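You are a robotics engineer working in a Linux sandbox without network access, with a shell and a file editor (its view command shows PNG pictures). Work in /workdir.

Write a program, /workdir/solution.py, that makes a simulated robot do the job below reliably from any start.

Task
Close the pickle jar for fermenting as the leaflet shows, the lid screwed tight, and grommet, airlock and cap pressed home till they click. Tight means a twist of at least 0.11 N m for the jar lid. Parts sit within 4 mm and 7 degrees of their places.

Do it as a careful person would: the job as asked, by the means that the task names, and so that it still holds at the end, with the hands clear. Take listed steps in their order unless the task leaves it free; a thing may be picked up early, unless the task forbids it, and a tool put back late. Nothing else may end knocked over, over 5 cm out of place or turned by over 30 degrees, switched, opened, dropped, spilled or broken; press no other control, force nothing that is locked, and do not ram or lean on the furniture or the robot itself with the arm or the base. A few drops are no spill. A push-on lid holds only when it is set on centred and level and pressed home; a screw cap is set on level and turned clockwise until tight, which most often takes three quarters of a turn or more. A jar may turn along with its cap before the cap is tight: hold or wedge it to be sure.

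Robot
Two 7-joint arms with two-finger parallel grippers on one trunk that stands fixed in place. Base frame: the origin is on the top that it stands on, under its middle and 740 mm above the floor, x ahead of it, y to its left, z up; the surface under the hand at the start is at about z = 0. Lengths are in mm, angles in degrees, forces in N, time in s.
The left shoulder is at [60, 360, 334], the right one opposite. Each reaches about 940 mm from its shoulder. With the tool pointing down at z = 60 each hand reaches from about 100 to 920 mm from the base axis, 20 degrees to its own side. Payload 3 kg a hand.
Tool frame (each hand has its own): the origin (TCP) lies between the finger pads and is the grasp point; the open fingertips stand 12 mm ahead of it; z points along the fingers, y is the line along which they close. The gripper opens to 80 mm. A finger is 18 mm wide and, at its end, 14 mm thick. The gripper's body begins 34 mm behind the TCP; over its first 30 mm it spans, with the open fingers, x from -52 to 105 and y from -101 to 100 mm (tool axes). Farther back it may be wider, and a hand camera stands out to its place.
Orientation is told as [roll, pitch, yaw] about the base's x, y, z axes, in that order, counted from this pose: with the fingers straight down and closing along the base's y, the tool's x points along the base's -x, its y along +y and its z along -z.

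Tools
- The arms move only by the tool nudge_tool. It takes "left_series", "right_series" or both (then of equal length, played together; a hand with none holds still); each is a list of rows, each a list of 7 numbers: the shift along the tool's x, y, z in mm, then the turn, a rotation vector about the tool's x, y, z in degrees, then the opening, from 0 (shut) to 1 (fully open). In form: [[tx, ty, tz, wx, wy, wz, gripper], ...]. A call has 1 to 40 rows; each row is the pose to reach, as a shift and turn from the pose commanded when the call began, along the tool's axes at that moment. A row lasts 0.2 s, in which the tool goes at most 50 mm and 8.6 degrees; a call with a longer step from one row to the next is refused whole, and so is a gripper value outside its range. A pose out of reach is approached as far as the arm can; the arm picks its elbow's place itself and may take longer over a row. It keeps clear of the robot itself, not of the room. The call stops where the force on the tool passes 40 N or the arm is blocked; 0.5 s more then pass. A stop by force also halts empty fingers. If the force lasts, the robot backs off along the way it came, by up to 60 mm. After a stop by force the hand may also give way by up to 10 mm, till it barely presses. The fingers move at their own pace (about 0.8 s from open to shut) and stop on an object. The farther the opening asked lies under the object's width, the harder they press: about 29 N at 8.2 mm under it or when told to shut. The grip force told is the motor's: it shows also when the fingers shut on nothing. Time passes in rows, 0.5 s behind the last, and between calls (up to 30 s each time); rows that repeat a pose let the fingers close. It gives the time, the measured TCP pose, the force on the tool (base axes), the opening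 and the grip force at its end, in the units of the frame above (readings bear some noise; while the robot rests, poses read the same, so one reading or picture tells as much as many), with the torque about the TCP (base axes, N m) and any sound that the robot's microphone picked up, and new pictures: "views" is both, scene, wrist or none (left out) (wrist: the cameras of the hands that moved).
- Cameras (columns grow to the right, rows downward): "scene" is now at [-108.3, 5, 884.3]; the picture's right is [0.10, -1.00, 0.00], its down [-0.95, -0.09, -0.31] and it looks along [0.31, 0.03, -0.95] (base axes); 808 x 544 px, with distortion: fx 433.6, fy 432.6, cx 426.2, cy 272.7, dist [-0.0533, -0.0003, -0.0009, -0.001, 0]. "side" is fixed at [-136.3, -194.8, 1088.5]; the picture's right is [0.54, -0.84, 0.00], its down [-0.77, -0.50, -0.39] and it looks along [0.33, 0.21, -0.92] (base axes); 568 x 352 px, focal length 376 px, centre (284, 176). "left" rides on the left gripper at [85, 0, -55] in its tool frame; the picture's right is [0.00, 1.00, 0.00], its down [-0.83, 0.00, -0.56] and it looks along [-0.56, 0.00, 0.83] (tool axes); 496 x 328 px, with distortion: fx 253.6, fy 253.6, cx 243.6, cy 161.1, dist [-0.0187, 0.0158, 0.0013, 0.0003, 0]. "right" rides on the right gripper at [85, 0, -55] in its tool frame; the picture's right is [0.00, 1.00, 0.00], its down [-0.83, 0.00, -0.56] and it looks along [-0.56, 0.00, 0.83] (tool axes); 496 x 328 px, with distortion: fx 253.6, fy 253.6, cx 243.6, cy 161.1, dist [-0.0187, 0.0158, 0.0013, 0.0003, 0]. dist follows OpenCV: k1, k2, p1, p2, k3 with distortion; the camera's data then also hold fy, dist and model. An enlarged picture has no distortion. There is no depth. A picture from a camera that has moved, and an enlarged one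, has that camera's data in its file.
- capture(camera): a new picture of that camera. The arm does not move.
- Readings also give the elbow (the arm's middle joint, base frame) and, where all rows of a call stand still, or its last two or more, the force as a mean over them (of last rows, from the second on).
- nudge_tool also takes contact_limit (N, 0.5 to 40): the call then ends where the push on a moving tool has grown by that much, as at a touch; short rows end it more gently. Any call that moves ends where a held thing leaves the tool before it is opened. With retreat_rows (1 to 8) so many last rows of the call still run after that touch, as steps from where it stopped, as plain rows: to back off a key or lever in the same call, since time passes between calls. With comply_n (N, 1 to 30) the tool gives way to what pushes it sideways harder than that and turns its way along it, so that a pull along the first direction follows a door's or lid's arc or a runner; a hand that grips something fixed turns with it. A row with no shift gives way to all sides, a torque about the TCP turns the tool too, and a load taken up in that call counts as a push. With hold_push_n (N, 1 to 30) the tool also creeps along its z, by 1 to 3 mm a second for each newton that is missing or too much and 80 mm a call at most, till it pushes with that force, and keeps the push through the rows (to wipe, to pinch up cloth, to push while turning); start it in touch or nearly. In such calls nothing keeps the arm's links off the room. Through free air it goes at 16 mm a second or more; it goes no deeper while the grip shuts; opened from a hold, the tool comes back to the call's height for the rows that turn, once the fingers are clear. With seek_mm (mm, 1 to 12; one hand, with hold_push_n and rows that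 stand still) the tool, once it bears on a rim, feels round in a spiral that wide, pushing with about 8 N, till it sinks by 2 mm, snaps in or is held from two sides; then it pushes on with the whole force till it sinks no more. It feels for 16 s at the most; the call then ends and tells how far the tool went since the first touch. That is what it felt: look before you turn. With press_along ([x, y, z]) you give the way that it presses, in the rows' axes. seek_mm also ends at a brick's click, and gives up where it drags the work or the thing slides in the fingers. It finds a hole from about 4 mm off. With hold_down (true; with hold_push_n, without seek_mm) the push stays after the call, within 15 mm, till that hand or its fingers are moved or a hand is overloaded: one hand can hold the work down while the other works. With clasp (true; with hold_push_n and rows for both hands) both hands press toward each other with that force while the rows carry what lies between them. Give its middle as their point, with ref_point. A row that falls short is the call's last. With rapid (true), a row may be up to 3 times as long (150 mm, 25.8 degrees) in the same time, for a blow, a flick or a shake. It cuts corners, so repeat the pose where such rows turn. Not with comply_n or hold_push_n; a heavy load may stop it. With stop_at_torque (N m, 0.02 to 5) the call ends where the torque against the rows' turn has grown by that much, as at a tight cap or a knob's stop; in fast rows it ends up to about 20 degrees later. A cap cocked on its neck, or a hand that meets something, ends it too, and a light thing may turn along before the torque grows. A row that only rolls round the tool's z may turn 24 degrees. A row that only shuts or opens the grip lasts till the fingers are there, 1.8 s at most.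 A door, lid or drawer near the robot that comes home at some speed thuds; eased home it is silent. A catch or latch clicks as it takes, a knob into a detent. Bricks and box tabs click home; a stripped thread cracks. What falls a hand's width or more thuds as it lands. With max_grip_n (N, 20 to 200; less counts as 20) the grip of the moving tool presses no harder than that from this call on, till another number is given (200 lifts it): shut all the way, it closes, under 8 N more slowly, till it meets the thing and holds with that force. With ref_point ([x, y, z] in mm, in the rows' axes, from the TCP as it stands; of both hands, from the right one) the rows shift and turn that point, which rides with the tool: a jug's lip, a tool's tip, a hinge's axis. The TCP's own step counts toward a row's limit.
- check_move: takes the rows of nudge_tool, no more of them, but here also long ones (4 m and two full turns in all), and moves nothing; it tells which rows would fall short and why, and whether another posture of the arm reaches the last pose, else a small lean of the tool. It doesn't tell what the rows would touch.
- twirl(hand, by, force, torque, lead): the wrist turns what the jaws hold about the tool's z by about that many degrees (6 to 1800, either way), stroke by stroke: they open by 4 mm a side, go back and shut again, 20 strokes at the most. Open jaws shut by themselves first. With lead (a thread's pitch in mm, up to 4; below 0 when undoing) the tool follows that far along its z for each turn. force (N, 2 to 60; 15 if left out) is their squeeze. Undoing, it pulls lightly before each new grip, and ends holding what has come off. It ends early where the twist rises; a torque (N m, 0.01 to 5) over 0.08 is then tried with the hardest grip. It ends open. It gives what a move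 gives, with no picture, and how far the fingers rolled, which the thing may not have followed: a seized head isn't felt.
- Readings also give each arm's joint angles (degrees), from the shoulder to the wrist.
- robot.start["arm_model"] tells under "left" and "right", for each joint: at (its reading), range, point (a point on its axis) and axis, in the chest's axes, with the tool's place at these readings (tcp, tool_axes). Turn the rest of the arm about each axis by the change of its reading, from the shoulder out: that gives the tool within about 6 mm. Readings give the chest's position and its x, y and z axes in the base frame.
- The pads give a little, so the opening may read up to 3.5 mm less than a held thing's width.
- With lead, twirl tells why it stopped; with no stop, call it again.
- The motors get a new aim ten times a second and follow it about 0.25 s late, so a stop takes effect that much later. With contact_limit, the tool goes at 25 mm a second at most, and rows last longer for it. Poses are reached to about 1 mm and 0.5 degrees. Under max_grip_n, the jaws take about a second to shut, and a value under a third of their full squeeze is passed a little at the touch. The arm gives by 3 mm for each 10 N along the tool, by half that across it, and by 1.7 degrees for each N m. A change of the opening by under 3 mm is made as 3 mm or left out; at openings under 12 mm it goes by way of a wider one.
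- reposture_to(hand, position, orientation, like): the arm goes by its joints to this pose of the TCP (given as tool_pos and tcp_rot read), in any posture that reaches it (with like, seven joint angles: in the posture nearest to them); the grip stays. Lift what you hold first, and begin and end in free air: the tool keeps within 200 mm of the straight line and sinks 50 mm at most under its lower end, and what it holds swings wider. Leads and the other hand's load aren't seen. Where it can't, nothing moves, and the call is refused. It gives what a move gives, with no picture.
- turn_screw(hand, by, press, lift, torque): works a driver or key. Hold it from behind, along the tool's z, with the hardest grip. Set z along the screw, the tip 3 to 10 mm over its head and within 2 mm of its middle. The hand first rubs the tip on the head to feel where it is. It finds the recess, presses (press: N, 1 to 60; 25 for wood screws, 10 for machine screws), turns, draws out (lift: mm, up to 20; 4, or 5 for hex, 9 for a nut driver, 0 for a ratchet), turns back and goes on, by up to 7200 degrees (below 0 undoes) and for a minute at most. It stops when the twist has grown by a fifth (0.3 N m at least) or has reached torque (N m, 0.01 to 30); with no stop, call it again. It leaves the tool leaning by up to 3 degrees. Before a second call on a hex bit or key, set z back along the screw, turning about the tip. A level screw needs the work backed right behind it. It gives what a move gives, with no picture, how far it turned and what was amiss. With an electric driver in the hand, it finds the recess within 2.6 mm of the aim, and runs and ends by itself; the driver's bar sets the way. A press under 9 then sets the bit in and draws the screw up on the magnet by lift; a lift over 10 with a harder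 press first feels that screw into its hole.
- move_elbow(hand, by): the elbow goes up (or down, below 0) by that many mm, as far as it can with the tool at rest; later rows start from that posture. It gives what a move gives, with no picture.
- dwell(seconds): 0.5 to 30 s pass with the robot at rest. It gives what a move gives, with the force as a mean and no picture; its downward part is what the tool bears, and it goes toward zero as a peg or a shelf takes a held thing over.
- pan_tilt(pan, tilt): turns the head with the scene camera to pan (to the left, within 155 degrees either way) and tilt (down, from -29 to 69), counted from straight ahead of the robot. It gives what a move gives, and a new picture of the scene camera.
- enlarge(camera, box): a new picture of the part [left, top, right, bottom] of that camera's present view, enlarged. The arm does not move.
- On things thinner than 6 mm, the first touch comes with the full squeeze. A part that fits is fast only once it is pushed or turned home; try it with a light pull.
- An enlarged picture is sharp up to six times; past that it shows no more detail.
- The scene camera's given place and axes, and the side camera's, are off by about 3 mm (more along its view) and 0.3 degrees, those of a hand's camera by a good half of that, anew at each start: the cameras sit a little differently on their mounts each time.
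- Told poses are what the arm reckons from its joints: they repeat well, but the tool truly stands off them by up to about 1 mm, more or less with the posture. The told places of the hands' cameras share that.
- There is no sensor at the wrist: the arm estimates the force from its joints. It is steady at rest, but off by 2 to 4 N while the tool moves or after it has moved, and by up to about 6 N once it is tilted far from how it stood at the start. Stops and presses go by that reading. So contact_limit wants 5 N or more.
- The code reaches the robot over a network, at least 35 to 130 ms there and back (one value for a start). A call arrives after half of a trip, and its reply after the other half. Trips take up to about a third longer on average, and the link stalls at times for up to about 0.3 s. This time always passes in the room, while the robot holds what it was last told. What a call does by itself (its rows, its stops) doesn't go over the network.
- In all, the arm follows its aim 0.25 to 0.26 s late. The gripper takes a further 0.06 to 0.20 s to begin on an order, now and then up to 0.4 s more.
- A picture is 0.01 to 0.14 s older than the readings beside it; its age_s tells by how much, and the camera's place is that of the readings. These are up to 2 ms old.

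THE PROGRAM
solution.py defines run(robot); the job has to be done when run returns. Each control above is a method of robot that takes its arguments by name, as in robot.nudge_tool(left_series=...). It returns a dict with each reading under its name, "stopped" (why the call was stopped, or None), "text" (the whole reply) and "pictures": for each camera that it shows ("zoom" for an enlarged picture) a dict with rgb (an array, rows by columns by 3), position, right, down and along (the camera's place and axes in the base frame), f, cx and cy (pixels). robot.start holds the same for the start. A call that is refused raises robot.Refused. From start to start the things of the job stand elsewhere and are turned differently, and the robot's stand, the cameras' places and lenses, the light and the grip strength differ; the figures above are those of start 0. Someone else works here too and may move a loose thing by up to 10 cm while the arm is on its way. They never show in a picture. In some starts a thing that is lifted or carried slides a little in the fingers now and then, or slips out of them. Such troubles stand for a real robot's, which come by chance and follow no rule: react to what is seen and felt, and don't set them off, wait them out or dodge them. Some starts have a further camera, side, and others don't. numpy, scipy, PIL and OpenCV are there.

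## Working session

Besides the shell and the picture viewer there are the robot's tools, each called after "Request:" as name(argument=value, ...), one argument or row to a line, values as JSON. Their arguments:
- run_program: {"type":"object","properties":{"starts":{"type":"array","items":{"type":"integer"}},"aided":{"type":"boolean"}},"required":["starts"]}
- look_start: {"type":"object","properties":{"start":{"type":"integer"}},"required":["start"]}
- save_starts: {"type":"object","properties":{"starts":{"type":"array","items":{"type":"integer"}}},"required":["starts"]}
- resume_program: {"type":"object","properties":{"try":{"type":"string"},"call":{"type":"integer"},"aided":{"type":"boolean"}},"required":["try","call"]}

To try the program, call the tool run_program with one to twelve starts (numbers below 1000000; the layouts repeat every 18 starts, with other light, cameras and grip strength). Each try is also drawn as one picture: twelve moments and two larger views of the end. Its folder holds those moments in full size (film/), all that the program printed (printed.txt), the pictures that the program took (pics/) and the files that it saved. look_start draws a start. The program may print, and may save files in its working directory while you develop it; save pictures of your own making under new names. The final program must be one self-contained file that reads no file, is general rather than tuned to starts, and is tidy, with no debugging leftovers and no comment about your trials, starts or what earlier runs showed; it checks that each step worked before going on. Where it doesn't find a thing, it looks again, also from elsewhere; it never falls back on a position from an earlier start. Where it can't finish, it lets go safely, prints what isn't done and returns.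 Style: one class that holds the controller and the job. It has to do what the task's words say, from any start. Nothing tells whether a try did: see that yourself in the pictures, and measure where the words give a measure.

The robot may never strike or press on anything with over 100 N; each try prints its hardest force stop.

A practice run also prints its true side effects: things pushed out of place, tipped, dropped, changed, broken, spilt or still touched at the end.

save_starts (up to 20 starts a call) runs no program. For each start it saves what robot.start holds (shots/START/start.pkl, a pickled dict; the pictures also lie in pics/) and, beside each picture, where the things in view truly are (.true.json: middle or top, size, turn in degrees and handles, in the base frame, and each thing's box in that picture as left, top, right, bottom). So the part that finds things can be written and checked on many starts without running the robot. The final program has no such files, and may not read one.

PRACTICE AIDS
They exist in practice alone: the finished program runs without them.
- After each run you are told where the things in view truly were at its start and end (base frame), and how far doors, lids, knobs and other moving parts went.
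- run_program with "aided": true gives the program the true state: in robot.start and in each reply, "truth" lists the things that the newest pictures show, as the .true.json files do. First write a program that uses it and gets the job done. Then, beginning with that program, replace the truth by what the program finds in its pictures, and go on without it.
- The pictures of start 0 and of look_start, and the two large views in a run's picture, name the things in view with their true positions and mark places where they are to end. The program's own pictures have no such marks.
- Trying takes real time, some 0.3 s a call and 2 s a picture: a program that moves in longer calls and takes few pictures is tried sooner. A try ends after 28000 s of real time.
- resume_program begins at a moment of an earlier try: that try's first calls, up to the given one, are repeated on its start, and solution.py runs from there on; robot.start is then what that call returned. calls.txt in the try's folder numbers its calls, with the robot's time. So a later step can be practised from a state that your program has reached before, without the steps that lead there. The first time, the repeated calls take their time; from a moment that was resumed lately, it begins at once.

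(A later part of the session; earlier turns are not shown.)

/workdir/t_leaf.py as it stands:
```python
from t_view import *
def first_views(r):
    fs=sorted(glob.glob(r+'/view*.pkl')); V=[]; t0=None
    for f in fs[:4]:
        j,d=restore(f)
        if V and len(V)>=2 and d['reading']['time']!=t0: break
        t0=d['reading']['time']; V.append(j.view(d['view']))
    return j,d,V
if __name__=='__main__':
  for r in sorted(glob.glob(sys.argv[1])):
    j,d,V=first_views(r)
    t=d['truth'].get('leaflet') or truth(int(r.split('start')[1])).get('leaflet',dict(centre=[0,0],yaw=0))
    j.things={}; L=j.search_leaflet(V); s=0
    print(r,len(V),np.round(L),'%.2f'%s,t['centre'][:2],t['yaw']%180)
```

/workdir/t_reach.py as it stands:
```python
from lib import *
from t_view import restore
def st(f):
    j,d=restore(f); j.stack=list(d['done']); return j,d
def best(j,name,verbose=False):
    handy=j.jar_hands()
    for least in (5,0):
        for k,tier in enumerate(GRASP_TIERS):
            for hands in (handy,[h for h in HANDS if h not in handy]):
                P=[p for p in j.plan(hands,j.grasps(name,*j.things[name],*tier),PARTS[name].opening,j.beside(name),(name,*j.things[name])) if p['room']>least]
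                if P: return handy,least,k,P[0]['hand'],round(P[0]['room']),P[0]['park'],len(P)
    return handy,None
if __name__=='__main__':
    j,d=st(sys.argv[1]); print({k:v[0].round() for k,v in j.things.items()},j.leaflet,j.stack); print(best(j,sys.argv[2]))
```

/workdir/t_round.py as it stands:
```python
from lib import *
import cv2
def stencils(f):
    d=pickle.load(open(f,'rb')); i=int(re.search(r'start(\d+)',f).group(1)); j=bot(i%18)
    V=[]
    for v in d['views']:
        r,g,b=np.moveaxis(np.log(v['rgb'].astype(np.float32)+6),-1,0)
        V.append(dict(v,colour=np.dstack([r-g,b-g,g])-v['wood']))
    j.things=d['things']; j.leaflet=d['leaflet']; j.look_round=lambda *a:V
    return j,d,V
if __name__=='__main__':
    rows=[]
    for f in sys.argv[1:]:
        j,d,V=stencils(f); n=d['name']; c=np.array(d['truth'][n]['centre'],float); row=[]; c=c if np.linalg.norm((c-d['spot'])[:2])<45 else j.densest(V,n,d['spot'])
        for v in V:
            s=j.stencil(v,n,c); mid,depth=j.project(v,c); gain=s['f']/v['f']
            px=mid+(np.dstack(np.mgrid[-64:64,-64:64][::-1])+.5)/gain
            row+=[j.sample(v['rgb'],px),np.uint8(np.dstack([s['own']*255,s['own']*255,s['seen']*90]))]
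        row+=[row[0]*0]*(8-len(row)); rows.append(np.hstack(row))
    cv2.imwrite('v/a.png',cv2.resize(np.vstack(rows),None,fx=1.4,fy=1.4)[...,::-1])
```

```bash
cd /workdir && sed -n 1,290p src/h_job.py
```

```text
    # ------------------------------------------------------------------ taking and setting down

    def jar_hands(self, name):
        """The hands that can put this part on the jar from straight above."""
        part = PARTS[name]
        place, way_out = self.seat(name) + part.grasp * UP, (self.stack_top() + 55 - part.seat) * UP
        options = [(place, self.rotation(0, 0, yaw), 0, way_out) for yaw in range(-180, 180, 15)]
        return [hand for hand in HANDS if self.plan([hand], options, part.opening, ["jar"] + self.stack)]

    @staticmethod
    def angle(one, another):
        return np.degrees(np.arccos(np.clip(one @ another, -1, 1)))

    def grasps(self, name, place, axis, tilts, offsets, step):
        """Poses of the tool from which a part can be gripped; those that point at its top cost least."""
        standing, options = self.angle(axis, UP) < 1, []
        for tilt in tilts:
            overhang = 12 * np.cos(np.radians(tilt)) + 9 * np.sin(np.radians(abs(tilt)))
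            point = place + (PARTS[name].grasp - 12 + overhang) * UP
            if not standing:
                bulk, point = place + np.outer(TUMBLERS[name], axis)
                point[2] = max(point[2], self.floor(bulk) + 2 + overhang)
            for yaw in np.degrees(np.arctan2(axis[1], axis[0])) + np.arange(-180, 180, step):
                axes = self.rotation(0, tilt, yaw)
                ahead, cost = self.unit(axes[:, 2] * [1, 1, 0]), self.angle(-axes[:, 2], axis) * (0.1 if standing else 3)
                if abs(axes[:, 1] @ axis) < 0.02:
                    options += [(point - offset * ahead, axes, cost + offset, 35 * (UP - axes[:, 2])) for offset in offsets]
        return options

    def beside(self, name):
        """The things that the hand has to come close to when it takes this part."""
        apart = np.linalg.norm((self.things[name][0] - self.things.get("block", [np.inf])[0])[:2])
        return (name, "block") if apart < self.extent("block")[0] + self.extent(name)[0] else (name,)

    def reach_for(self, name):
        """Brings a hand above a part, as upright as there is room for, and gives its plan."""
        handy, standing = self.jar_hands(name), self.angle(self.things[name][1], UP) < 1
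        choices = list(product((5, 0), GRASP_TIERS if standing else FALLEN_TIERS, (True, False)))
        if name == "airlock":
            # It cannot be stood on the table for the other hand to take.
            choices.sort(key=lambda choice: not choice[2])
        for least_room, tier, direct in choices:
            plans = self.plan([hand for hand in HANDS if (hand in handy) == direct],
                              self.grasps(name, *self.things[name], *tier), PARTS[name].opening,
                              self.beside(name), (name, *self.things[name]))
            plan = self.approach([plan for plan in plans if plan["room"] > least_room])
            if plan:
                return plan
        raise RuntimeError(f"no hand can reach the {name}")

    def hover_over(self, name):
        """Brings the open fingers just above a part that two looks show at rest; gives the hand and where to grip."""
        for _ in range(5):
            plan, expected = self.reach_for(name), self.things[name][0]
            hand, axes = plan["hand"], plan["axes"]
            self.grip(hand, PARTS[name].opening)
            if self.glance(hand):
                continue
            self.descend(hand, plan["hover"], axes)
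            if self.glance(hand):
                continue
            found, quality = self.pinpoint(hand, name, 20)
            place = plan["place"] + found - expected
            if quality > FITS:
                self.note(name, found)
                if (self.hand_gap(place[None], axes[None], PARTS[name].opening, self.beside(name))[0] <= 0
                        or not self.reachable(hand, [place + LIFT * UP, place], axes)):
                    continue
                self.descend(hand, place + LIFT * UP, axes, within=0.8)
                again, quality = self.pinpoint(hand, name, 5)
                if quality > FITS and np.linalg.norm(again - found) < 4:
                    return hand, place + (again - found) / 2, axes
                self.move(hand, plan["hover"], axes)
            if not self.glance(hand) and quality <= FITS:
                break
        raise RuntimeError(f"the {name} does not stand where it was seen")

    def pick_up(self, name):
        """Grips a part and lifts it a little; if it slides in the fingers, it is put back."""
        hand, place, axes = self.hover_over(name)
        stopped = self.glide(hand, place, axes, pace=5, contact_limit=8)
        if self.pose(hand)[0][2] > place[2] + 3:
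            raise self.blocked(hand, stopped)
        self.stray, self.lost_over_jar = name if name in TUMBLERS else None, None
        self.grip(hand, 0, PARTS[name].squeeze)
        foot, axis = self.things.pop(name)
        tool, axes = self.pose(hand)
        self.held = (hand, name, (foot - tool) @ axes * [1, 0, 1], self.unit(axis @ axes * [1, 0, 1]))
        self.check_held()
        self.move(hand, tool + LIFT * UP, axes, pace=8)
        self.measure_held()
        if self.held_part()[1][2] < foot[2] + LIFT - 8:
            self.lower(foot[2] - 1)
            self.let_go(hand)
            self.things[name] = (foot, axis)
            raise RuntimeError(f"the {name} slides in the {hand} hand")

    def upright(self, axes, lean=0.0):
        """The tool's axes, turned as little as will set the held part upright, or leaning by so many degrees."""
        axis = axes @ self.held[3]
        goal = np.cos(np.radians(lean)) * UP + np.sin(np.radians(lean)) * self.unit((axis - 0.05 * axes[:, 0]) * [1, 1, 0])
        return Rotation.align_vectors([goal], [axis])[0].as_matrix() @ axes

    def carry_to(self, foot, lift, ignore=(), wrist_spare=0.0, lean=0.0, headings=()):
        """Carries the held part till its foot is so far above this place; tells whether it got there."""
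        hand, name, offset, axis = self.held
        turns = [self.upright(self.rotation(0, 0, yaw), lean) for yaw in range(-180, 180, 15)]
        options = [(foot - axes @ offset, axes, 0, lift * UP) for axes in turns
                   if not headings or np.max(headings @ self.unit(axes @ axis * [1, 1, 0])) > 0.96]
        request = ([hand], options, PARTS[name].opening, ignore, (name, foot, UP))
        plan = self.approach(self.plan(*request, wrist_spare) or self.plan(*request))
        if plan and not self.glance(hand):
            self.descend(hand, plan["hover"], plan["axes"])
            return True
        return False

    def bring_foot(self, foot, within, lean=0.0):
        """Sets the held part upright with its foot at this place."""
        hand, name, offset, _ = self.held
        axes = self.upright(self.pose(hand)[1], lean)
        if not self.way_clear(hand, [foot - axes @ offset], axes):
            raise RuntimeError(f"the {hand} arm has no room to set the {name} upright")
        self.move(hand, foot - axes @ offset, axes, pace=5, within=within, contact_limit=8)

    def lower(self, height, force=6.0):
        """Lowers the held part till its foot is at this height or it touches, and gives the height that it is at."""
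        hand = self.held[0]
        place, axes = self.pose(hand)
        self.glide(hand, place + (height - self.held_part()[1][2]) * UP, axes, pace=2, contact_limit=force)
        self.check_held()
        return self.held_part()[1][2]

    def push(self, hand):
        """How hard the hand presses downward."""
        return self.reading[hand + "_force"][2]

    def let_go(self, hand, clear=LIFT):
        """Takes the load off what the hand holds, opens the fingers a little and lifts them clear."""
        place, axes = self.pose(hand)
        if self.push(hand) > 7:
            self.glide(hand, place + ARM_GIVE * (self.push(hand) - 4) * UP, axes, pace=3)
        self.grip(hand, self.reading[hand + "_width"] + PARTS[self.held[1]].release)
        self.held = None
        self.move(hand, place + clear * UP, axes, pace=12)

    def free_spots(self, name):
        """A few roomy places on the bare table, if possible where a hand that reaches the jar could take the part."""
        ground = self.ground(TABLE_MIDDLE, TABLE_SPANS, 20)
        wood = np.max([self.layer(view, "wood", ground, 0)[..., 2] for view in self.views], axis=0)
        spots = ground[self.average(wood, np.ones((7, 7))) > 0.85]
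        room = np.minimum(self.fixed_gap(spots[:, None] + 20 * UP, np.array([90.0]), ()), RAILINGS[1] - 140 - spots[:, 0])
        far = np.linalg.norm(spots - self.things["jar"][0], axis=1) + np.abs(spots[:, 1])
        spots = spots[np.argsort(far - 4 * np.minimum(room, 80) + 1e4 * (room < -20))][:(room >= -20).sum()]
        handy, tried, found = self.jar_hands(name) or HANDS, [], []
        while len(spots) and len(tried) < 15 and len(found) < 5:
            tried.append(spots[0])
            plans = self.plan(handy, self.grasps(name, spots[0], UP, *GRASP_TIERS[0]), PARTS[name].opening)
            found += [spots[0]] if plans and plans[0]["room"] > 12 else []
            spots = spots[np.linalg.norm(spots - spots[0], axis=1) > 35 + 10 * len(tried)]
        return found or tried[:5]

    def good_headings(self, name, spot):
        """The ways that a part's top may point, as it lies at a spot, so that a hand can take it from that end."""
        axes = Rotation.from_euler("z", np.arange(0, 360, 30)[:, None], degrees=True).apply([1, 0, 0])
        options = [option for axis in axes for option in self.grasps(name, spot + self.extent(name)[0] * UP, axis, [45], [0], 180)
                   if option[1][:, 2] @ axis < 0]
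        plans = self.plan(self.jar_hands(name) if name == "airlock" else HANDS, options, PARTS[name].opening)
        return [self.unit(plan["axes"][:, 2] * [-1, -1, 0]) for plan in plans if plan["room"] > 12]

    def resting_places(self, name):
        """Ways to put the held part down, the best first: its lean, the spot, and where its top may point."""
        spots = self.free_spots(name)
        yield from product(STANDING_LEANS * (name != "airlock"), spots, [()])
        if name in TUMBLERS:
            for spot in spots:
                headings = self.good_headings(name, spot)
                yield from product(LYING_LEANS if headings else (), [spot], [headings])
            yield from product((*LYING_LEANS, self.angle(self.held[3], -UP)), spots, [()])

    def set_down(self):
        """Puts the held part on a free spot: standing if the hand can manage that, else on its side or as it is held."""
        hand, name = self.held[:2]
        for lean, spot, headings in self.resting_places(name):
            rest = -self.surface(name, 0 * UP, Rotation.from_euler("y", lean, degrees=True).apply(UP))[:, 2].min()
            if self.carry_to(spot + (rest + 2) * UP, 65, lean=lean, headings=headings):
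                self.measure_held(strict=False)
                self.bring_foot(spot + (rest + 18) * UP, 2, lean)
                self.lower(rest - 1.5)
                foot, axis = self.held_part()[1:]
                self.things[name] = (foot * [1, 1, 0], UP) if lean in STANDING_LEANS else (foot, axis)
                self.let_go(hand, 45)
                return
        raise RuntimeError(f"there is no free spot for the {name}")

    def held_squarely(self):
        """Whether the held part can go onto the jar as it is gripped."""
        hand, name, offset, axis = self.held
        centred = np.linalg.norm(np.cross(offset, axis)) < (4 if PARTS[name].slant < 10 else 12)
        return centred and self.angle(axis, -UP) < PARTS[name].slant and hand in self.jar_hands(name)

    def fetch(self, name):
        """Takes a part, and sets it down to take it anew till it can go onto the jar as it is held; gives the hand."""
        for _ in range(4):
            if not self.held:
                self.pick_up(name)
            if self.held_squarely():
                return self.held[0]
            self.set_down()
            place, axis = self.things[name]
            if name in TUMBLERS and not self.locate(name, place + TUMBLERS[name][0] * axis):
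                raise RuntimeError(f"the {name} has not stayed where it was put down")
        raise RuntimeError(f"the {name} cannot be taken the right way up")

    # ------------------------------------------------------------------ mounting

    def stack_top(self):
        return max(self.things[name][0][2] + self.extent(name)[1] for name in ["jar"] + self.stack)

    def seat(self, name):
        return np.r_[self.things[PARTS[name].base][0][:2], PARTS[name].seat]

    def sight(self, hand, name, span):
        """Measures anew where a thing of the jar's stack stands."""
        place, quality = self.pinpoint(hand, name, span)
        if quality < FITS:
            raise RuntimeError(f"the {name} does not stand where it was seen")
        self.note(name, place)

    def line_up(self):
        """Carries the held part to the jar and lines it up, by sight, just above what it goes onto."""
        hand, name = self.held[:2]
        top = self.stack_top()
        # The camera of a slanting hand sees the jar only from lower down.
        hover = top + (55 if self.angle(self.held[3], -UP) < 30 else 28)
        for _ in range(3):
            if self.carry_to(self.seat(name), hover - PARTS[name].seat, ["jar"] + self.stack, 85 * (name == "lid")):
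                break
        else:
            raise RuntimeError(f"the {name} cannot be brought to the jar")
        self.measure_held()
        self.sight(hand, self.vessel(), 30)
        # From a camera that is tilted up, the held part hides all but the lid.
        base = self.vessel() if self.pose(hand)[1][2, 0] > 0.2 else PARTS[name].base
        for height, within in ((top + 30, 2), (top + 14, 1)):
            self.bring_foot(np.r_[self.seat(name)[:2], height], within)
            self.sight(hand, base, 9 if base == "press" else 4)
        self.measure_held()

    def bear(self, hand, anchor, depth):
        """Presses so much deeper and steers the tool back over the anchor, as the arm gives sideways under load."""
        place, axes = self.pose(hand)
        self.glide(hand, np.r_[anchor[:2], place[2] - depth], axes)

    def press_home(self, hand):
        """Presses down step by step till it clicks or the full push has been held for a moment, and eases off."""
        anchor, rest = self.pose(hand)[0], self.push(hand)
        for _ in range(24):
            if self.clicked or self.push(hand) > FULL_PUSH - 2:
                break
            if self.push(hand) < rest + 4:
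                anchor = self.pose(hand)[0]
            self.bear(hand, anchor, np.clip(ARM_GIVE * (FULL_PUSH - self.push(hand)), 1, 1.8))
        if not self.clicked:
            self.call("dwell", seconds=1.0)
        for _ in range(10):
            if self.push(hand) > max(rest, 0) + 5:
                self.bear(hand, anchor, -1.8)

    def roll_range(self, hand):
        """How far the tool can roll anticlockwise and clockwise where it is."""
        place, axes = self.pose(hand)
        other = self.joints(self.other(hand))
        reach = []
        for sense in (-1, 1):
            joints, angle = self.joints(hand)[None], 0
            while angle < STROKE:
                turned = axes @ Rotation.from_euler("z", sense * (angle + 10), degrees=True).as_matrix()
                joints, reached = self.follow(hand, joints, place[None], turned[None], 3)
                if not reached[0] or self.clearance(hand, joints, other, ["jar"] + self.stack)[0] < 6:
                    break
                angle += 10
            reach.append(angle)
        return reach

    def twist(self, hand, home, end):
        """Turns the gripped lid clockwise, pressing on it, till the tool is rolled so far; tells if it resisted twice."""
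        resisted = False
        for _ in range(8):
            angle = end - Rotation.from_matrix(home.T @ self.pose(hand)[1]).as_rotvec(degrees=True)[2]
```

```bash
cd /workdir && sed -n 290,530p src/h_job.py
```

```text
            angle = end - Rotation.from_matrix(home.T @ self.pose(hand)[1]).as_rotvec(degrees=True)[2]
            if angle < 5:
                break
            angle, effort = (min(angle, 25), 1.3) if resisted else (min(angle, STROKE), 1)
            rolls = np.r_[np.zeros(5), np.linspace(0, angle, int(np.ceil(angle / 4.3)) + 1)[1:]]
            stopped = self.play(hand, np.outer(rolls, np.eye(6)[5]), comply_n=SIDE_PUSH,
                                hold_push_n=effort * STROKE_PUSH, stop_at_torque=effort * TIGHT_TORQUE)
            if stopped and resisted:
                return True
            resisted = bool(stopped)
        return False

    def grip_boss(self, hand, name, axes, above):
        """Grips the weight or the lid on the jar by its boss, with the tool rolled so and that much higher than usual."""
        place = self.things[name][0]
        tool = np.r_[place[:2], max(place[2], PARTS[name].seat) + PARTS[name].grasp + above]
        self.move(hand, tool + 12 * UP, axes, within=0.8)
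        self.glide(hand, tool, axes, pace=5, contact_limit=8)
        self.pinch(hand, name)
        self.held = (hand, name, (place - self.pose(hand)[0]) @ axes * [0, 0, 1], -UP)
        self.check_held()

    def centre_weight(self, hand):
        """Slides the weight, and the press with it, to the middle of the jar if it is not there."""
        hover, axes = self.pose(hand)
        for _ in range(3):
            self.sight(hand, "jar", 4)
            self.things["weight"] = (self.pinpoint(hand, "weight", 9)[0], UP)
            miss = (self.things["jar"][0] - self.things["weight"][0]) * [1, 1, 0]
            if np.linalg.norm(miss) < OFF_CENTRE:
                return
            self.grip(hand, PARTS["weight"].width + PARTS["weight"].release)
            self.grip_boss(hand, "weight", axes, 6)
            self.move(hand, self.pose(hand)[0] + miss, axes, pace=1, within=0.6, contact_limit=8)
            self.let_go(hand)
            self.move(hand, hover, axes)
        raise RuntimeError("the weight does not lie in the middle of the jar")

    def screw_lid(self, hand):
        """Screws the lid on stroke by stroke, pressing so that the jar stays, till it is down and resists twice."""
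        home = self.pose(hand)[1]
        back, ahead = self.roll_range(hand)
        start, tight = home @ Rotation.from_euler("z", -back, degrees=True).as_matrix(), False
        for _ in range(2 + int(1300 / max(back + ahead, 60))):
            if not self.held:
                for axes in [home] if tight else [home, start]:
                    self.move(hand, self.pose(hand)[0], axes)
                self.note("lid", self.pinpoint(hand, "lid", 5, rise=5)[0])
                if tight and self.things["lid"][0][2] < PARTS["lid"].seat + 2.5:
                    return
                self.grip_boss(hand, "lid", start, 1.5)
            tight = self.twist(hand, home, ahead)
            self.things["lid"] = (np.r_[self.seat("lid")[:2], self.held_part()[1][2]], UP)
            self.let_go(hand)
        raise RuntimeError("the lid does not get tight")

    def insert(self, name):
        """Lines the held part up and lowers it into its place, feeling round if it lands on the rim."""
        hand, part = self.held[0], PARTS[name]
        self.line_up()
        self.clicked, axes = False, self.pose(hand)[1]
        lowest = part.seat + LID_THREAD * (name == "lid")
        if name == "bell":
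            fingertips = self.pose(hand)[0][2] - np.abs(axes[2]) @ [11, 0, 12]
            lowest = self.stack_top() + 4 + self.held_part()[1][2] - fingertips
        across = np.array([np.cross(axes[:, 1], UP), axes[:, 1] * [1, 1, 0]])
        for shift in FEELING:
            self.bring_foot(np.r_[self.seat(name)[:2], self.stack_top() + 3] + shift @ across, 0.5)
            short = self.lower(lowest - 2) - lowest
            if short < part.leeway:
                return
            self.bring_foot(self.held_part()[1] + 5 * UP, 2)
        raise RuntimeError(f"the {name} stops {short:.0f} mm above its place")

    def over_stack(self, name):
        """Brings a free hand straight above a part on the jar and gives that hand."""
        top = self.stack_top()
        place = np.r_[self.seat(name)[:2], min(top, TUG_HEIGHTS["airlock"])]
        options = [(place, self.rotation(0, 0, yaw), 0, (top + 55 - place[2]) * UP) for yaw in range(-180, 180, 30)]
        plan = self.approach(self.plan(HANDS, options, ignore=["jar"] + self.stack, wrist_spare=85 * (name == "lid")))
        if not plan:
            raise RuntimeError(f"no hand can reach the {name} on the jar")
        self.grip(plan["hand"], PARTS[name].opening)
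        self.descend(plan["hand"], plan["hover"], plan["axes"])
        self.sight(plan["hand"], self.vessel(), 20)
        return plan["hand"]

    def tamp(self, name):
        """Presses a push fit home from above with the fingertips; gives the hand."""
        hand, leeway = self.over_stack(name), PARTS[name].leeway
        hover, axes = self.pose(hand)
        self.inspect(hand, name, leeway + 2)
        place = self.seat(name) + (self.extent(name)[1] + 12) * UP
        self.grip(hand, 14 * (name == "airlock"))
        self.move(hand, place + (leeway + 5) * UP, axes, pace=8, within=0.8, contact_limit=8)
        self.clicked = False
        self.glide(hand, place - 4 * UP, axes, pace=2, contact_limit=6)
        self.press_home(hand)
        self.move(hand, hover, axes, pace=12)
        self.grip(hand, PARTS[name].opening)
        return hand

    def tug(self, name):
        """Tells whether a part holds under a light pull; a loose airlock is pressed home again in the same grip."""
        hand, doubts = self.over_stack(name), self.doubts
        hover, axes = self.pose(hand)
        self.move(hand, np.r_[self.seat(name)[:2], self.stack_top() + 22], axes, within=0.8)
        self.sight(hand, self.stack[-1], 4)
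        self.move(hand, np.r_[self.seat(name)[:2], TUG_HEIGHTS[name]], axes, pace=5, within=0.6, contact_limit=8)
        self.pinch(hand, name)
        place = self.pose(hand)[0]
        self.bear(hand, place, -1)
        stays = self.pose(hand)[0][2] < place[2] + 0.5 and self.doubts == doubts
        self.bear(hand, place, 1)
        if name == "airlock" and not stays:
            self.clicked = False
            self.press_home(hand)
        self.grip(hand, PARTS["cap"].opening)
        self.move(hand, hover, axes, pace=12)
        return stays and self.doubts == doubts

    def secure(self, name):
        """Presses home whatever has come loose, till this part holds and with it all the push fits below it."""
        for _ in range(4):
            if self.tug(name):
                self.clicked, self.doubts = True, 0
                return
            if name == "cap" and self.tug("airlock"):
                self.tamp(name)
        raise RuntimeError(f"the {name} does not hold")

    def inspect(self, hand, name, within=6.0):
        """Makes sure, in a close-up, that a part sits in its place."""
        self.things[name] = (self.seat(name), UP)
        place, quality = self.pinpoint(hand, name, 5, rise=within + 1, trust=TRUST)
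        if quality < FITS or abs(place[2] - PARTS[name].seat) > within:
            raise RuntimeError(f"the {name} does not sit in its place")

    def put_on(self, name):
        """Takes a part and puts it in its place on the jar; of the lid it keeps hold. Gives the hand."""
        hand = self.fetch(name)
        self.insert(name)
        # Grommet and cap are pressed only once they are let go: snapping home in the grip, they would jerk the jar.
        if name == "airlock":
            self.press_home(hand)
        self.things[name] = (self.seat(name), UP)
        self.stack.append(name)
        if name != "lid":
            self.let_go(hand, 50)
        return hand

    def mount(self, name):
        """Puts a part on the jar unless it is there already, makes it fast and checks that."""
        hand = self.over_stack(name) if name in self.stack else self.put_on(name)
        if name == "lid":
            self.screw_lid(hand)
        if name in PUSH_FITS and not self.clicked:
            hand = self.tamp(name)
        self.inspect(hand, name)
        if name == "weight":
            self.centre_weight(hand)
        if name in PUSH_FITS and not self.clicked:
            if name == "grommet" and self.attempt < 2:
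                raise RuntimeError("the grommet has not clicked home")
            self.doubts += 1
        if name in TUG_HEIGHTS and self.doubts:
            self.secure(name)

    def back_away(self):
        """Takes both hands up to travel height, with a held part unless it is on the jar."""
        if self.held:
            with suppress(RuntimeError):
                self.check_held()
        if self.held and self.held[1] in self.stack:
            self.let_go(self.held[0])
        for hand in HANDS:
            if not (self.held and self.held[0] == hand) and self.opening[hand] == 0:
                self.grip(hand, self.reading[hand + "_width"] + 20)
            self.rise(hand)

    def recover(self, name):
        """Backs away after a mishap and looks where things are now."""
        self.back_away()
        if self.held and self.attempt > 2:
            self.set_down()
        if name in TUMBLERS and self.attempt > 1:
            self.stray = name
        if name == self.lost_over_jar and name not in self.stack and (name in TUMBLERS or not self.on_table(name)):
            # It may have fallen into its place.
            self.things[name], self.clicked = (self.seat(name), UP), False
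            self.stack.append(name)
        self.survey([self.vessel()] + [name] * (name in self.loose()))
        if name == self.stray and not self.held:
            if self.find_stray(name):
                self.stack = self.done.copy()
            elif name not in self.stack:
                raise RuntimeError(f"the {name} was not found again")

    def persevere(self, name):
        """Mounts a part, in several attempts if need be."""
        for attempt in range(ATTEMPTS):
            self.attempt = attempt
            try:
                if attempt:
                    self.recover(name)
                return self.mount(name)
            except (RuntimeError, self.robot.Refused):
                if attempt == ATTEMPTS - 1:
                    raise

    def retire(self):
        """Sets down what is still held and takes the hands clear."""
        for _ in range(3):
            with suppress(RuntimeError, self.robot.Refused):
                self.back_away()
                if not self.held:
                    return
                self.set_down()

    def run(self):
        """Does the job, or as much of it as it can, and tells what is left."""
        try:
            for hand in HANDS:
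                self.calibrate(hand, self.robot.start["pictures"][hand])
            self.survey(SLICES)
            for name in PARTS:
                self.persevere(name)
                self.done.append(name)
            print("The jar is closed: " + ", ".join(self.done) + " are in their places.")
        except (RuntimeError, self.robot.Refused) as trouble:
            print(f"Stopped, because {trouble}. Not done: " + ", ".join(name for name in PARTS if name not in self.done))
        self.retire()
```

```bash
cd /workdir && cat t_leaf9.py; echo ------; cat t_leaf6.py; echo ------; cat lib.py; echo -----; cat e5.py; echo ----; cat devlog.py; ls runs | tail -30
```

```text
from t_leaf5 import *
import os
seen=set(); A=[]
for o in sorted(pickle.load(open('leaf5.pkl','rb')),key=lambda o:(o[0],o[1][::-1])):
    r=o[1]; i=int(r.split('start')[1])
    if not os.path.exists(f'shots/{i}') or i in seen: continue
    seen.add(i)
    j,d,V=first_views(r); j.things={}; j.stack=[]; t=true_leaf(i%18)
    b=bot(i); S=[b.view(b.robot.start['pictures'][c]) for c in('scene','side')]
    s,L=j.search_leaflet(V+[s for s in S if s])
    A.append((o[0],i,round(float(s),2),round(np.linalg.norm(np.array(L[:2])-t[:2])),round(abs((L[2]-t[2]+90)%180-90)),int(j.search_rear(V))))
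print([a for a in A if a[2]<0.6 or a[3]>20 or a[4]>6]); print(len(A),np.median([a[2] for a in A])); print([(a[0],a[5]) for a in A if a[0] in(5,8)])
------
from t_leaf5 import *
rows=[]
for r in sys.argv[1:]:
    j,d,V=first_views(r); i=int(r.split('start')[1]); j.things={}; j.stack=[]; L=sl(j,V); t=true_leaf(i%18); row=[]
    for v in V:
        im=v['rgb'].copy()
        lk=j.likeness(v['colour'],'leaflet'); wd=j.likeness(v['colour'],'wood')
        m=np.dstack([wd*255,lk*255,(v['cover']<UNCOVERED)*200]).astype(np.uint8).copy()
        for (x,y,h),c in ((t,(0,255,0)),(L[1:],(255,0,255))):
            P=np.array([[-.5,-.5,0],[.5,-.5,0],[.5,0,1],[-.5,0,1],[-.5,-.5,0],[-.5,.5,0],[.5,.5,0],[.5,0,1],[-.5,0,1],[-.5,.5,0]])*LEAFLET
            px,dp=j.project(v,Rotation.from_euler('z',h,degrees=True).apply(P)+[x,y,0])
            if (dp>100).all(): cv2.polylines(im,[px.astype(np.int32)],False,c,1)
        row.append(np.vstack([cv2.resize(im,(400,264)),cv2.resize(m,(400,264))]))
    rows.append(np.hstack(row))
from PIL import Image
Image.fromarray(np.vstack(rows)).save('v/a.png')
------
import pickle,json,glob,time,sys,re
def build(parts='b_init c_kin d_move e_vision f_shapes g_survey g2_fallen h_job'.split(),extra=''):
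    import os
    return open('src/a_head.py').read()+extra+''.join(open(f'src/{p}.py').read() for p in parts if os.path.exists(f'src/{p}.py'))
exec(build())
class Stub:
    def __init__(s,st): s.start=st
def load(i): return pickle.load(open(f'shots/{i}/start.pkl','rb'))
def truth(i):
    T={}
    for k in range(i%18,54,18):
      for f in glob.glob(f'shots/{k}/pics/*.true.json'):
        for t in json.load(open(f))['things']: T[t['name'].split()[-1]]=t
    return T
def bot(i): return PickleJarRobot(Stub(load(i)))
-----
_pick=Logged.pick_up; DROPPED=[]; REALLY=[]
def pick_and_drop(j,name):
    _pick(j,name)
    if name not in TUMBLERS or name in DROPPED: return
    DROPPED.append(name); rng=np.random.default_rng([int(abs(x)*7) for x in j.things['jar'][0]]+[len(DROPPED)]); hand=j.held[0]; w=j.reading[hand+'_width']
    if rng.random()>(0.6 if name=='bell' else 0.15): return
    REALLY.append(name)
    if name in FOOT_HEIGHTS and rng.random()<.6:
        j.move(hand,*j.way_back[hand][1]); j.way_back[hand]=j.way_back[hand][:1]
        row=j.row(hand,*j.way_back[hand][0]); row=row/np.linalg.norm(row[:3])*38
        j.call('nudge_tool',**{hand+'_series':[[*map(float,row*k),(w+(10 if name=='grommet' else 4))/80] for k in (.5,1.5,2.5,3.5)]})
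    else:
        spots=j.free_spots(name)
        for lean,h in ([(150,190),(130,150)] if name!='airlock' and rng.random()<.7 else [])+[(85,70),(55,45),(0,100)]:
            if any(j.carry_to(s+h*UP,20,lean=lean) for s in spots[:3]): break
        j.grip(hand,w+12)
    j.opening[hand]=w+12; j.call('dwell',seconds=3); j.grip(hand,79); log('   DROPPED',name); j.check_held()
Logged.pick_up=pick_and_drop
Logged.fixed_cameras=lambda s:['scene']
_sl=Logged.search_leaflet
def sl(s,v):
    o=_sl(s,v); t=s.T.get('leaflet',{}); log('   LEAF',len(v),'%.2f'%o[0],r1(o[1]),t.get('centre'),t.get('yaw')); return o
Logged.search_leaflet=sl
def run(robot):
    j=Logged(robot); t0=time.time()
    try: j.run()
    except Exception: log(traceback.format_exc()); print(traceback.format_exc()[-300:])
    print('real',round(time.time()-t0),'dropped',REALLY,'attempts',j.tries,len(j.heard))
----

import pickle, time, traceback, sys
LOG=open('log.txt','w',buffering=1)
def log(*a): print(*a,file=LOG)
def r1(v): return np.round(np.asarray(v,float),1).tolist()
class Logged(PickleJarRobot):
    T={}; heard=[]; n=0; npic=0
    def call(self, control, **a):
        try: r=PickleJarRobot.call(self,control,**a)
        except self.robot.Refused as e:
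            log('   REFUSED',control,str(e)[:150]); raise
        self.n+=1
        if 'truth' in r: self.T=dict(self.T,**{t['name'].split()[-1]:t for t in r['truth']})
        h=a.get('hand') or ('left' if 'left_series' in a else 'right')
        ex=[x[x.find("):")+1:][:110] for x in r['text'].split('\n') if not x.startswith(('left_','right_','time','chest','head','stops so','every row','truth')) and 'joints allow' not in x]
        self.heard+=[x[7:] for x in ex if x.startswith('heard')]+[x[7:] for x in r['text'].split('\n') if x.startswith('heard')][:0]
        ex=[x for x in ex if 'hardest press' not in x]
        if control in('enlarge','capture'): return r
        if control=='check_move':
            if ex: log('   check',ex)
            return r
        o={k:v for k,v in a.items() if k not in('left_series','right_series','hand','position','orientation','like')}
        log('%6.1f %s %s'%(r['time'],control[:5],h[0]),r[h+'_tool_pos'],r[h+'_tcp_rot'],'F',r[h+'_force'],'Mz',r[h+'_moment'][2],'w',r[h+'_width'],r[h+'_grip_force'],np.round(r[h+'_joint angles']).astype(int).tolist() if r.get('stopped') and 'asked' not in r['stopped'] else '',o or '',ex or '')
        return r
    def err(self,name,place,axis):
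        t=self.T.get(name)
        if not t: return ''
        return 'err %s tilt %s'%(r1(place+axis*t['size'][2]/2*(1 if t['tilt']<20 else 1)-t['centre']),t['tilt'])
    def fit(self,picture,name,place,axis,freedoms,spans,others=(),trust=0.):
        out=PickleJarRobot.fit(self,picture,name,place,axis,freedoms,spans,others,trust)
        self.npic+=1
        pickle.dump(dict(picture=picture,name=name,place=place,axis=axis,freedoms=freedoms,spans=spans,others=others,out=out,truth=self.T),open('fit%03d_%s.pkl'%(self.npic,name),'wb'))
        log('   FIT%03d %s %s moved %s lean %.1f q %.2f'%(self.npic,name,r1(out[0]),r1(out[0]-place),np.degrees(np.arccos(min(1,out[1][2]))),out[2]),self.err(name,*out[:2]))
        return out
    def look(self,cameras):
        V=PickleJarRobot.look(self,cameras)
        for v in V:
            self.npic+=1
            pickle.dump(dict(view={k:x for k,x in v.items() if k not in('colour','cover')},reading={k:x for k,x in self.reading.items() if k not in('pictures','truth')},things=dict(self.things),held=self.held,done=list(self.done),leaflet=self.leaflet,truth=self.T),open('view%03d.pkl'%self.npic,'wb'))
        return V
    def look_round(self,name,spot):
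        V=PickleJarRobot.look_round(self,name,spot); self.npic+=1
        pickle.dump(dict(views=[{k:x for k,x in v.items() if k not in('colour',)} for v in V],name=name,spot=spot,things=dict(self.things),leaflet=self.leaflet,truth=self.T),open('round%03d_%s.pkl'%(self.npic,name),'wb'))
        return V
    def fit_silhouette(self,views,name,centre):
        out=PickleJarRobot.fit_silhouette(self,views,name,centre); log('   SIL%03d'%self.npic,name,len(views),'views',r1(centre),r1(out[0]),'tilt %.0f q %.2f'%(self.angle(out[1],UP),out[2])); return out
    def end_light(self,views,name,c,o):
        x=PickleJarRobot.end_light(self,views,name,c,o); log('   END',r1(o),'%.2f'%x); return x
    def locate(self,name,near):
        ok=PickleJarRobot.locate(self,name,near); t=self.T.get(name,{})
        log('   LOCATE',name,ok,r1(near),*(('tilt %.0f'%self.angle(self.things[name][1],UP),self.err(name,*self.things[name])) if ok else (t.get('centre'),t.get('tilt')))); return ok
    def bring_foot(self,foot,within,lean=0.):
        if lean or self.angle(self.held[3],-UP)>8: log('   SLANT %.0f lean %d'%(self.angle(self.held[3],-UP),lean))
        return PickleJarRobot.bring_foot(self,foot,within,lean)
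    def search(self,views,name,*a,**k):
        out=PickleJarRobot.search(self,views,name,*a,**k)
        was=self.things.get(name)
        if len(views)>1 or (out[1]>0.3 and was is not None and np.linalg.norm((out[0]-was[0])[:2])>15): log('   search',name,len(views),r1(out[0]),'%.2f'%out[1],self.err(name,out[0],UP))
        return out
    def way_clear(self,*a):
        ok=PickleJarRobot.way_clear(self,*a)
        if not ok: log('   WAY not clear')
        return ok
    def approach(self,plans):
        p=PickleJarRobot.approach(self,plans)
        if plans: log('   plan',p and (p['hand'],'park',p['park'],'room',round(p['room']),r1(p['joints'])))
        return p
def traced(n):
    f=getattr(Logged,n)
    def g(self,*a,**k):
        log('==',n,*[x for x in a if isinstance(x,str)])
        try: return f(self,*a,**k)
        except Exception as e:
            log('!!',n,repr(e)[:200]); raise
    setattr(Logged,n,g)
for n in "survey pick_up set_down insert mount screw_lid recover tamp tug secure inspect retire".split():
    if hasattr(Logged,n): traced(n)
_rec=Logged.recover; Logged.tries=[]
def _r(self,name): self.tries.append(name); return _rec(self,name)
Logged.recover=_r
046_start86
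046_start87
046_start88
046_start89
046_start90
047_start88
048_start100
048_start101
048_start102
048_start91
048_start92
048_start93
048_start94
048_start95
048_start96
048_start97
048_start98
048_start99
050_start103
050_start104
050_start110
050_start112
050_start113
050_start114
050_start115
050_start116
050_start117
050_start118
050_start119
050_start131
```

```bash
cd /workdir && cat t_why.py; echo ------; cat t_loc3.py; echo; cat ed.py; cat mk.sh; cat mkres.py
```

```text
from t_terms import *
import glob
def last(r):
    j,d=st(sorted(glob.glob(r+'/view*.pkl'))[-1]); return j,d
def why(j,name,tiers):
  for k,tier in enumerate(tiers):
    opts=j.grasps(name,*j.things[name],*tier)
    places,axes=np.array([o[0] for o in opts]),np.array([o[1] for o in opts])
    sp=j.hand_gap(places,axes,PARTS[name].opening,j.beside(name)); ok=np.flatnonzero(sp>0)
    b=sp.argmax(); print(k,len(opts),'hand ok',len(ok),'best',sp[b].round(1),Rotation.from_matrix(axes[b]@TOOL_DOWN).as_euler('xyz',degrees=True).round())
    for h in HANDS if len(ok) else ():
        q,ix=j.postures(h,places[ok],axes[ok])
        if not len(q): print('  ',h,'no postures'); continue
        T=terms(j,h,q,np.array([-110,*PARKED]),j.beside(name)); m=np.min(list(T.values()),axis=0)
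        for b in np.argsort(-m)[:1]:
            print('  ',h,len(q),q[b].round(),Rotation.from_matrix(axes[ok][ix[b]]@TOOL_DOWN).as_euler('xyz',degrees=True).round(),{n:round(v[b]) for n,v in T.items() if v[b]<15})
if __name__=='__main__':
  j,d=last('runs/050_start112'); print(j.things['cap']); why(j,'cap',GRASP_TIERS)
  j,d=last('runs/050_start110'); print(j.things['bell'],j.things['block']); why(j,'bell',FALLEN_TIERS)
------
from t_round import *
from multiprocessing import Pool
LOCAL=int(sys.argv[2])
def one(f):
    j,d,V=stencils(f); n=d['name']; t=d['truth'][n]; c=np.array(t['centre'])
    if LOCAL:
        for v in V:
            col=v['colour']+v['wood']; w=(np.abs(col[...,:2]-WOOD)<WOOD_SPREAD).all(-1)&(v['cover']>0.9*UNCOVERED)
            if w.mean()>0.15: v['colour']=col-np.median(col[w],axis=0)
    fs=j.fit_silhouette; Q=[0,[]]
    def g(views,name,centre):
        o=fs(views,name,centre); Q[0]=o[2]; fl=j.floor(centre)*(name in FOOT_HEIGHTS)
        Q[1]=[round(float(j.overlap([j.stencil(v,name,centre)],name,o[0],o[1],fl)),2) for v in views]; return o[0],o[1],1
    j.fit_silhouette=g
    ok=j.locate(n,d['spot']); near=np.linalg.norm((c-d['spot'])[:2])<60
    if not ok: return (f,n,near,0,[],99,99)
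    a=j.angle(j.things[n][1],UP); e=np.linalg.norm(j.things[n][0]+j.things[n][1]*j.extent(n)[1]/2-c)
    return (f,n,near,Q[0],Q[1],e,abs(a-t['tilt']))
if __name__=='__main__':
    R=Pool(2).map(one,sorted(glob.glob('runs/*/round*.pkl')),1); pickle.dump(R,open(sys.argv[1],'wb'))

def edit(p,*pairs):
    s=open('src/'+p).read()
    for a,b in pairs:
        if s.count(a)!=1: print('MISMATCH',p,s.count(a),a[:90]); continue
        s=s.replace(a,b)
    open('src/'+p,'w').write(s)
def method(p,name,text):
    """replace a whole method"""
    import re
    s=open('src/'+p).read(); m=re.search(r'(    @staticmethod\n)?    def %s\(.*?(?=\n    def |\n    @static|\n    # -----|\Z)'%name,s,re.S)
    open('src/'+p,'w').write(s[:m.start()]+text+s[m.end()+(0 if text else 1):])
python3 - "$1" <<'G'
import lib,sys
open('solution.py','w').write(lib.build()+open('devlog.py').read()+open(sys.argv[1] or 'e.py').read())
G
"""mkres.py TRY FITPKL EXPERIMENT: dev build for resume_program with the hand cameras' mounts taken from that try."""
import sys,glob,pickle,re,numpy as np,lib
r,exp=sys.argv[1:3]; mounts={}
for f in sorted(glob.glob(f'runs/{r}/fit*.pkl')):
    p=pickle.load(open(f,'rb'))['picture']
    if 'hand' in p:
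        place,axes,_=p['hand']; m={k:(np.asarray(p[k])@axes) for k in('right','down','along')}; m['position']=(p['position']-place)@axes
        if abs(np.linalg.norm(m['right'])-1)<1e-3: mounts[tuple(np.round(m['position'],2))]=m
hands={}
log=open(f'runs/{r}/log.txt').read().splitlines(); h=None
for l in log:
    m=re.match(r'\s*[\d.]+ \w+ ([lr]) ',l)
    if m: h={'l':'left','r':'right'}[m.group(1)]
    m=re.match(r'\s*FIT(\d+) (\w+)',l)
    if m and h not in hands and m.group(2)!='grommet':
        p=pickle.load(open(f'runs/{r}/fit{m.group(1)}_{m.group(2)}.pkl','rb'))['picture']; place,axes,_=p['hand']
        hands[h]={k:(np.asarray(p[k])@axes).tolist() for k in('right','down','along')}; hands[h]['position']=((p['position']-place)@axes).tolist()
S=lib.load(int(r.split('start')[1])%18)
cams={h:{k:(v if not isinstance(v,np.ndarray) else v.tolist()) for k,v in S['pictures'][h].items() if k!='rgb'} for h in('left','right')}
pre=f'''
MOUNTS={hands!r}
MODEL={S['arm_model']!r}
CAMS={cams!r}
class Proxy:
    def __init__(s,r):
        s.r=r; s.start=dict(r.start,arm_model=MODEL,pictures={{h:dict({{k:np.array(v) if isinstance(v,list) else v for k,v in c.items()}},rgb=np.zeros((328,496,3),np.uint8)) for h,c in CAMS.items()}})
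    def __getattr__(s,k): return getattr(s.r,k)
def resumed(robot,cls):
    j=cls(Proxy(robot)); j.mounts={{h:{{k:np.array(v) for k,v in m.items()}} for h,m in MOUNTS.items()}}; return j
'''
open('solution.py','w').write(lib.build()+open('devlog.py').read()+pre+open(exp).read())
```

```bash
cd /workdir && cat t_leaf5.py; echo -----; cat t_terms.py; echo ----; cat t_round.py; python3 t_leaf6.py runs/050_start113 runs/050_start131
```

```text
from t_leaf import *
import lib
src=open('src/g_survey.py').read()
def sl(self,views):
        jar = self.search(views, "jar")[0]
        ground, local = self.ground(jar[:2], [LEAFLET_RANGE + 240] * 2, 10), self.ground((0, 0), (270, 270), 10)
        shares = np.array([0.02, 0.3, 0.6, 0.85])
        layers = np.array([[self.layer(view, "leaflet", ground, share * LEAFLET[2]) for view in views] for share in shares])
        paper = (layers @ [1, 1, -3]).sum(axis=1) / (layers[..., 0].sum(axis=1) + 0.5)
        wood, near = layers[0, ..., 2].max(axis=0), np.linalg.norm(ground - jar, axis=-1) < LEAFLET_RANGE
        found = []
        for heading in range(0, 180, 4):
            along, across = np.moveaxis(np.abs(Rotation.from_euler("z", -heading, degrees=True).apply(
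                local.reshape(-1, 3)).reshape(local.shape)[..., :2]) - np.divide(LEAFLET[:2], 2), -1, 0)
            score = np.mean([self.average(level, np.maximum(along, across + share * LEAFLET[1] / 2) < 0)
                             for share, level in zip(shares, paper)], axis=0)
            score = score * self.average(wood, np.abs(np.maximum(along, across) - 20) < 15) * near
            best = np.unravel_index(score.argmax(), score.shape)
            found.append((score[best], *ground[best][:2], heading))
        return max(found)
def true_leaf(i):
    t=truth(i).get('leaflet',dict(centre=[-215,-457],yaw=90)); return np.r_[t['centre'][:2],t['yaw']%180]
if __name__=='__main__':
  out=[]
  for r in sorted(glob.glob('runs/0*_start*')):
    if len(glob.glob(r+'/view*.pkl'))<5: continue
    try: j,d,V=first_views(r)
    except Exception as e: continue
    if d['leaflet'] is not None or len(V)<3 or any(v is None for v in V): continue
    i=int(r.split('start')[1]); j.things={}; j.stack=[]; L=sl(j,V); t=true_leaf(i%18)
    out.append((i%18,r,len(V),round(float(L[0]),2),np.round(L[1:]).tolist(),round(np.linalg.norm(np.array(L[1:3])-t[:2])),round(abs((L[3]-t[2]+90)%180-90))))
  pickle.dump(out,open('leaf5.pkl','wb'))
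  for o in sorted(out):
    if o[5]>30 or o[6]>10 or o[3]<0.7: print(o)
  print(len(out),np.percentile([o[3] for o in out if o[5]<=30],[0,5,25,50]))
-----
from t_reach import *
def terms(self,hand,joints,other_joints,ignore=()):
        centres, radii, frame = self.bulk(hand, joints), self.balls[:, 3], self.ball_frame
        other = self.bulk(self.other(hand), other_joints)[0]
        moving, far, near = frame >= 3, frame >= 6, frame <= 2
        padded = radii + np.take(KEEP_OUT, frame)
        between = np.minimum(centres[..., 0] - self.rear, RAILINGS[1] - centres[..., 0])
        margin = np.minimum(joints - self.joint_range[:, 0], self.joint_range[:, 1] - joints).min(axis=1)
        c,r=centres[:,moving],radii[moving]
        feet = np.hypot(c[..., 0] - self.shoulder[0], np.abs(c[..., 1]) + self.shoulder[1])
        feet = np.hypot(np.maximum(feet - FOOT_KEEP_OUT[0], 0), np.maximum(c[..., 2] - FOOT_KEEP_OUT[1], 0))
        return dict(joint=4*margin-8,other=self.gap(c,r,other,padded),own=self.gap(centres[:, far], radii[far], centres[:, near], padded[near]),
          wrist=self.gap(centres[:, frame == 8], radii[frame == 8], centres[:, frame == 5], radii[frame == 5]) + 15,feet=(feet-r).min(axis=1)*2,mast=self.gap(c,r,self.mast[:,:3],self.mast[:,3]),room=self.room_gap(c,r,ignore),link=self.link_gap(hand,joints),
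          rear=(c[...,0]-r).min(axis=1)-REAR_LIMIT+20,rail=(np.maximum(between, centres[..., 2] - RAILING_HEIGHT) - radii)[:, moving].min(axis=1))
if __name__=='__main__':
  j,d=st('runs/042_start77/view013.pkl'); name='press'
  j.things['press']=(np.array([-7.,-108,0]),UP)
  for k,tier in enumerate(GRASP_TIERS):
    opts=j.grasps(name,*j.things[name],*tier)
    places,axes=np.array([o[0] for o in opts]),np.array([o[1] for o in opts])
    sp=j.hand_gap(places,axes,36,j.beside(name)); ok=np.flatnonzero(sp>0)
    for h in HANDS:
        q,ix=j.postures(h,places[ok],axes[ok])
        if not len(q): print(k,h,'no postures'); continue
        T=terms(j,h,q,np.array([-110,*PARKED]),j.beside(name)); m=np.min(list(T.values()),axis=0)
        for b in np.argsort(-m)[:2]:
            print(k,h,len(q),q[b].round(),Rotation.from_matrix(axes[ok][ix[b]]@TOOL_DOWN).as_euler('xyz',degrees=True).round(),{n:round(v[b]) for n,v in T.items() if v[b]<15})
----
from lib import *
import cv2
def stencils(f):
    d=pickle.load(open(f,'rb')); i=int(re.search(r'start(\d+)',f).group(1)); j=bot(i%18)
    V=[]
    for v in d['views']:
        r,g,b=np.moveaxis(np.log(v['rgb'].astype(np.float32)+6),-1,0)
        V.append(dict(v,colour=np.dstack([r-g,b-g,g])-v['wood']))
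    j.things=d['things']; j.leaflet=d['leaflet']; j.look_round=lambda *a:V
    return j,d,V
if __name__=='__main__':
    rows=[]
    for f in sys.argv[1:]:
        j,d,V=stencils(f); n=d['name']; c=np.array(d['truth'][n]['centre'],float); row=[]; c=c if np.linalg.norm((c-d['spot'])[:2])<45 else j.densest(V,n,d['spot'])
        for v in V:
            s=j.stencil(v,n,c); mid,depth=j.project(v,c); gain=s['f']/v['f']
            px=mid+(np.dstack(np.mgrid[-64:64,-64:64][::-1])+.5)/gain
            row+=[j.sample(v['rgb'],px),np.uint8(np.dstack([s['own']*255,s['own']*255,s['seen']*90]))]
        row+=[row[0]*0]*(8-len(row)); rows.append(np.hstack(row))
    cv2.imwrite('v/a.png',cv2.resize(np.vstack(rows),None,fx=1.4,fy=1.4)[...,::-1])
```

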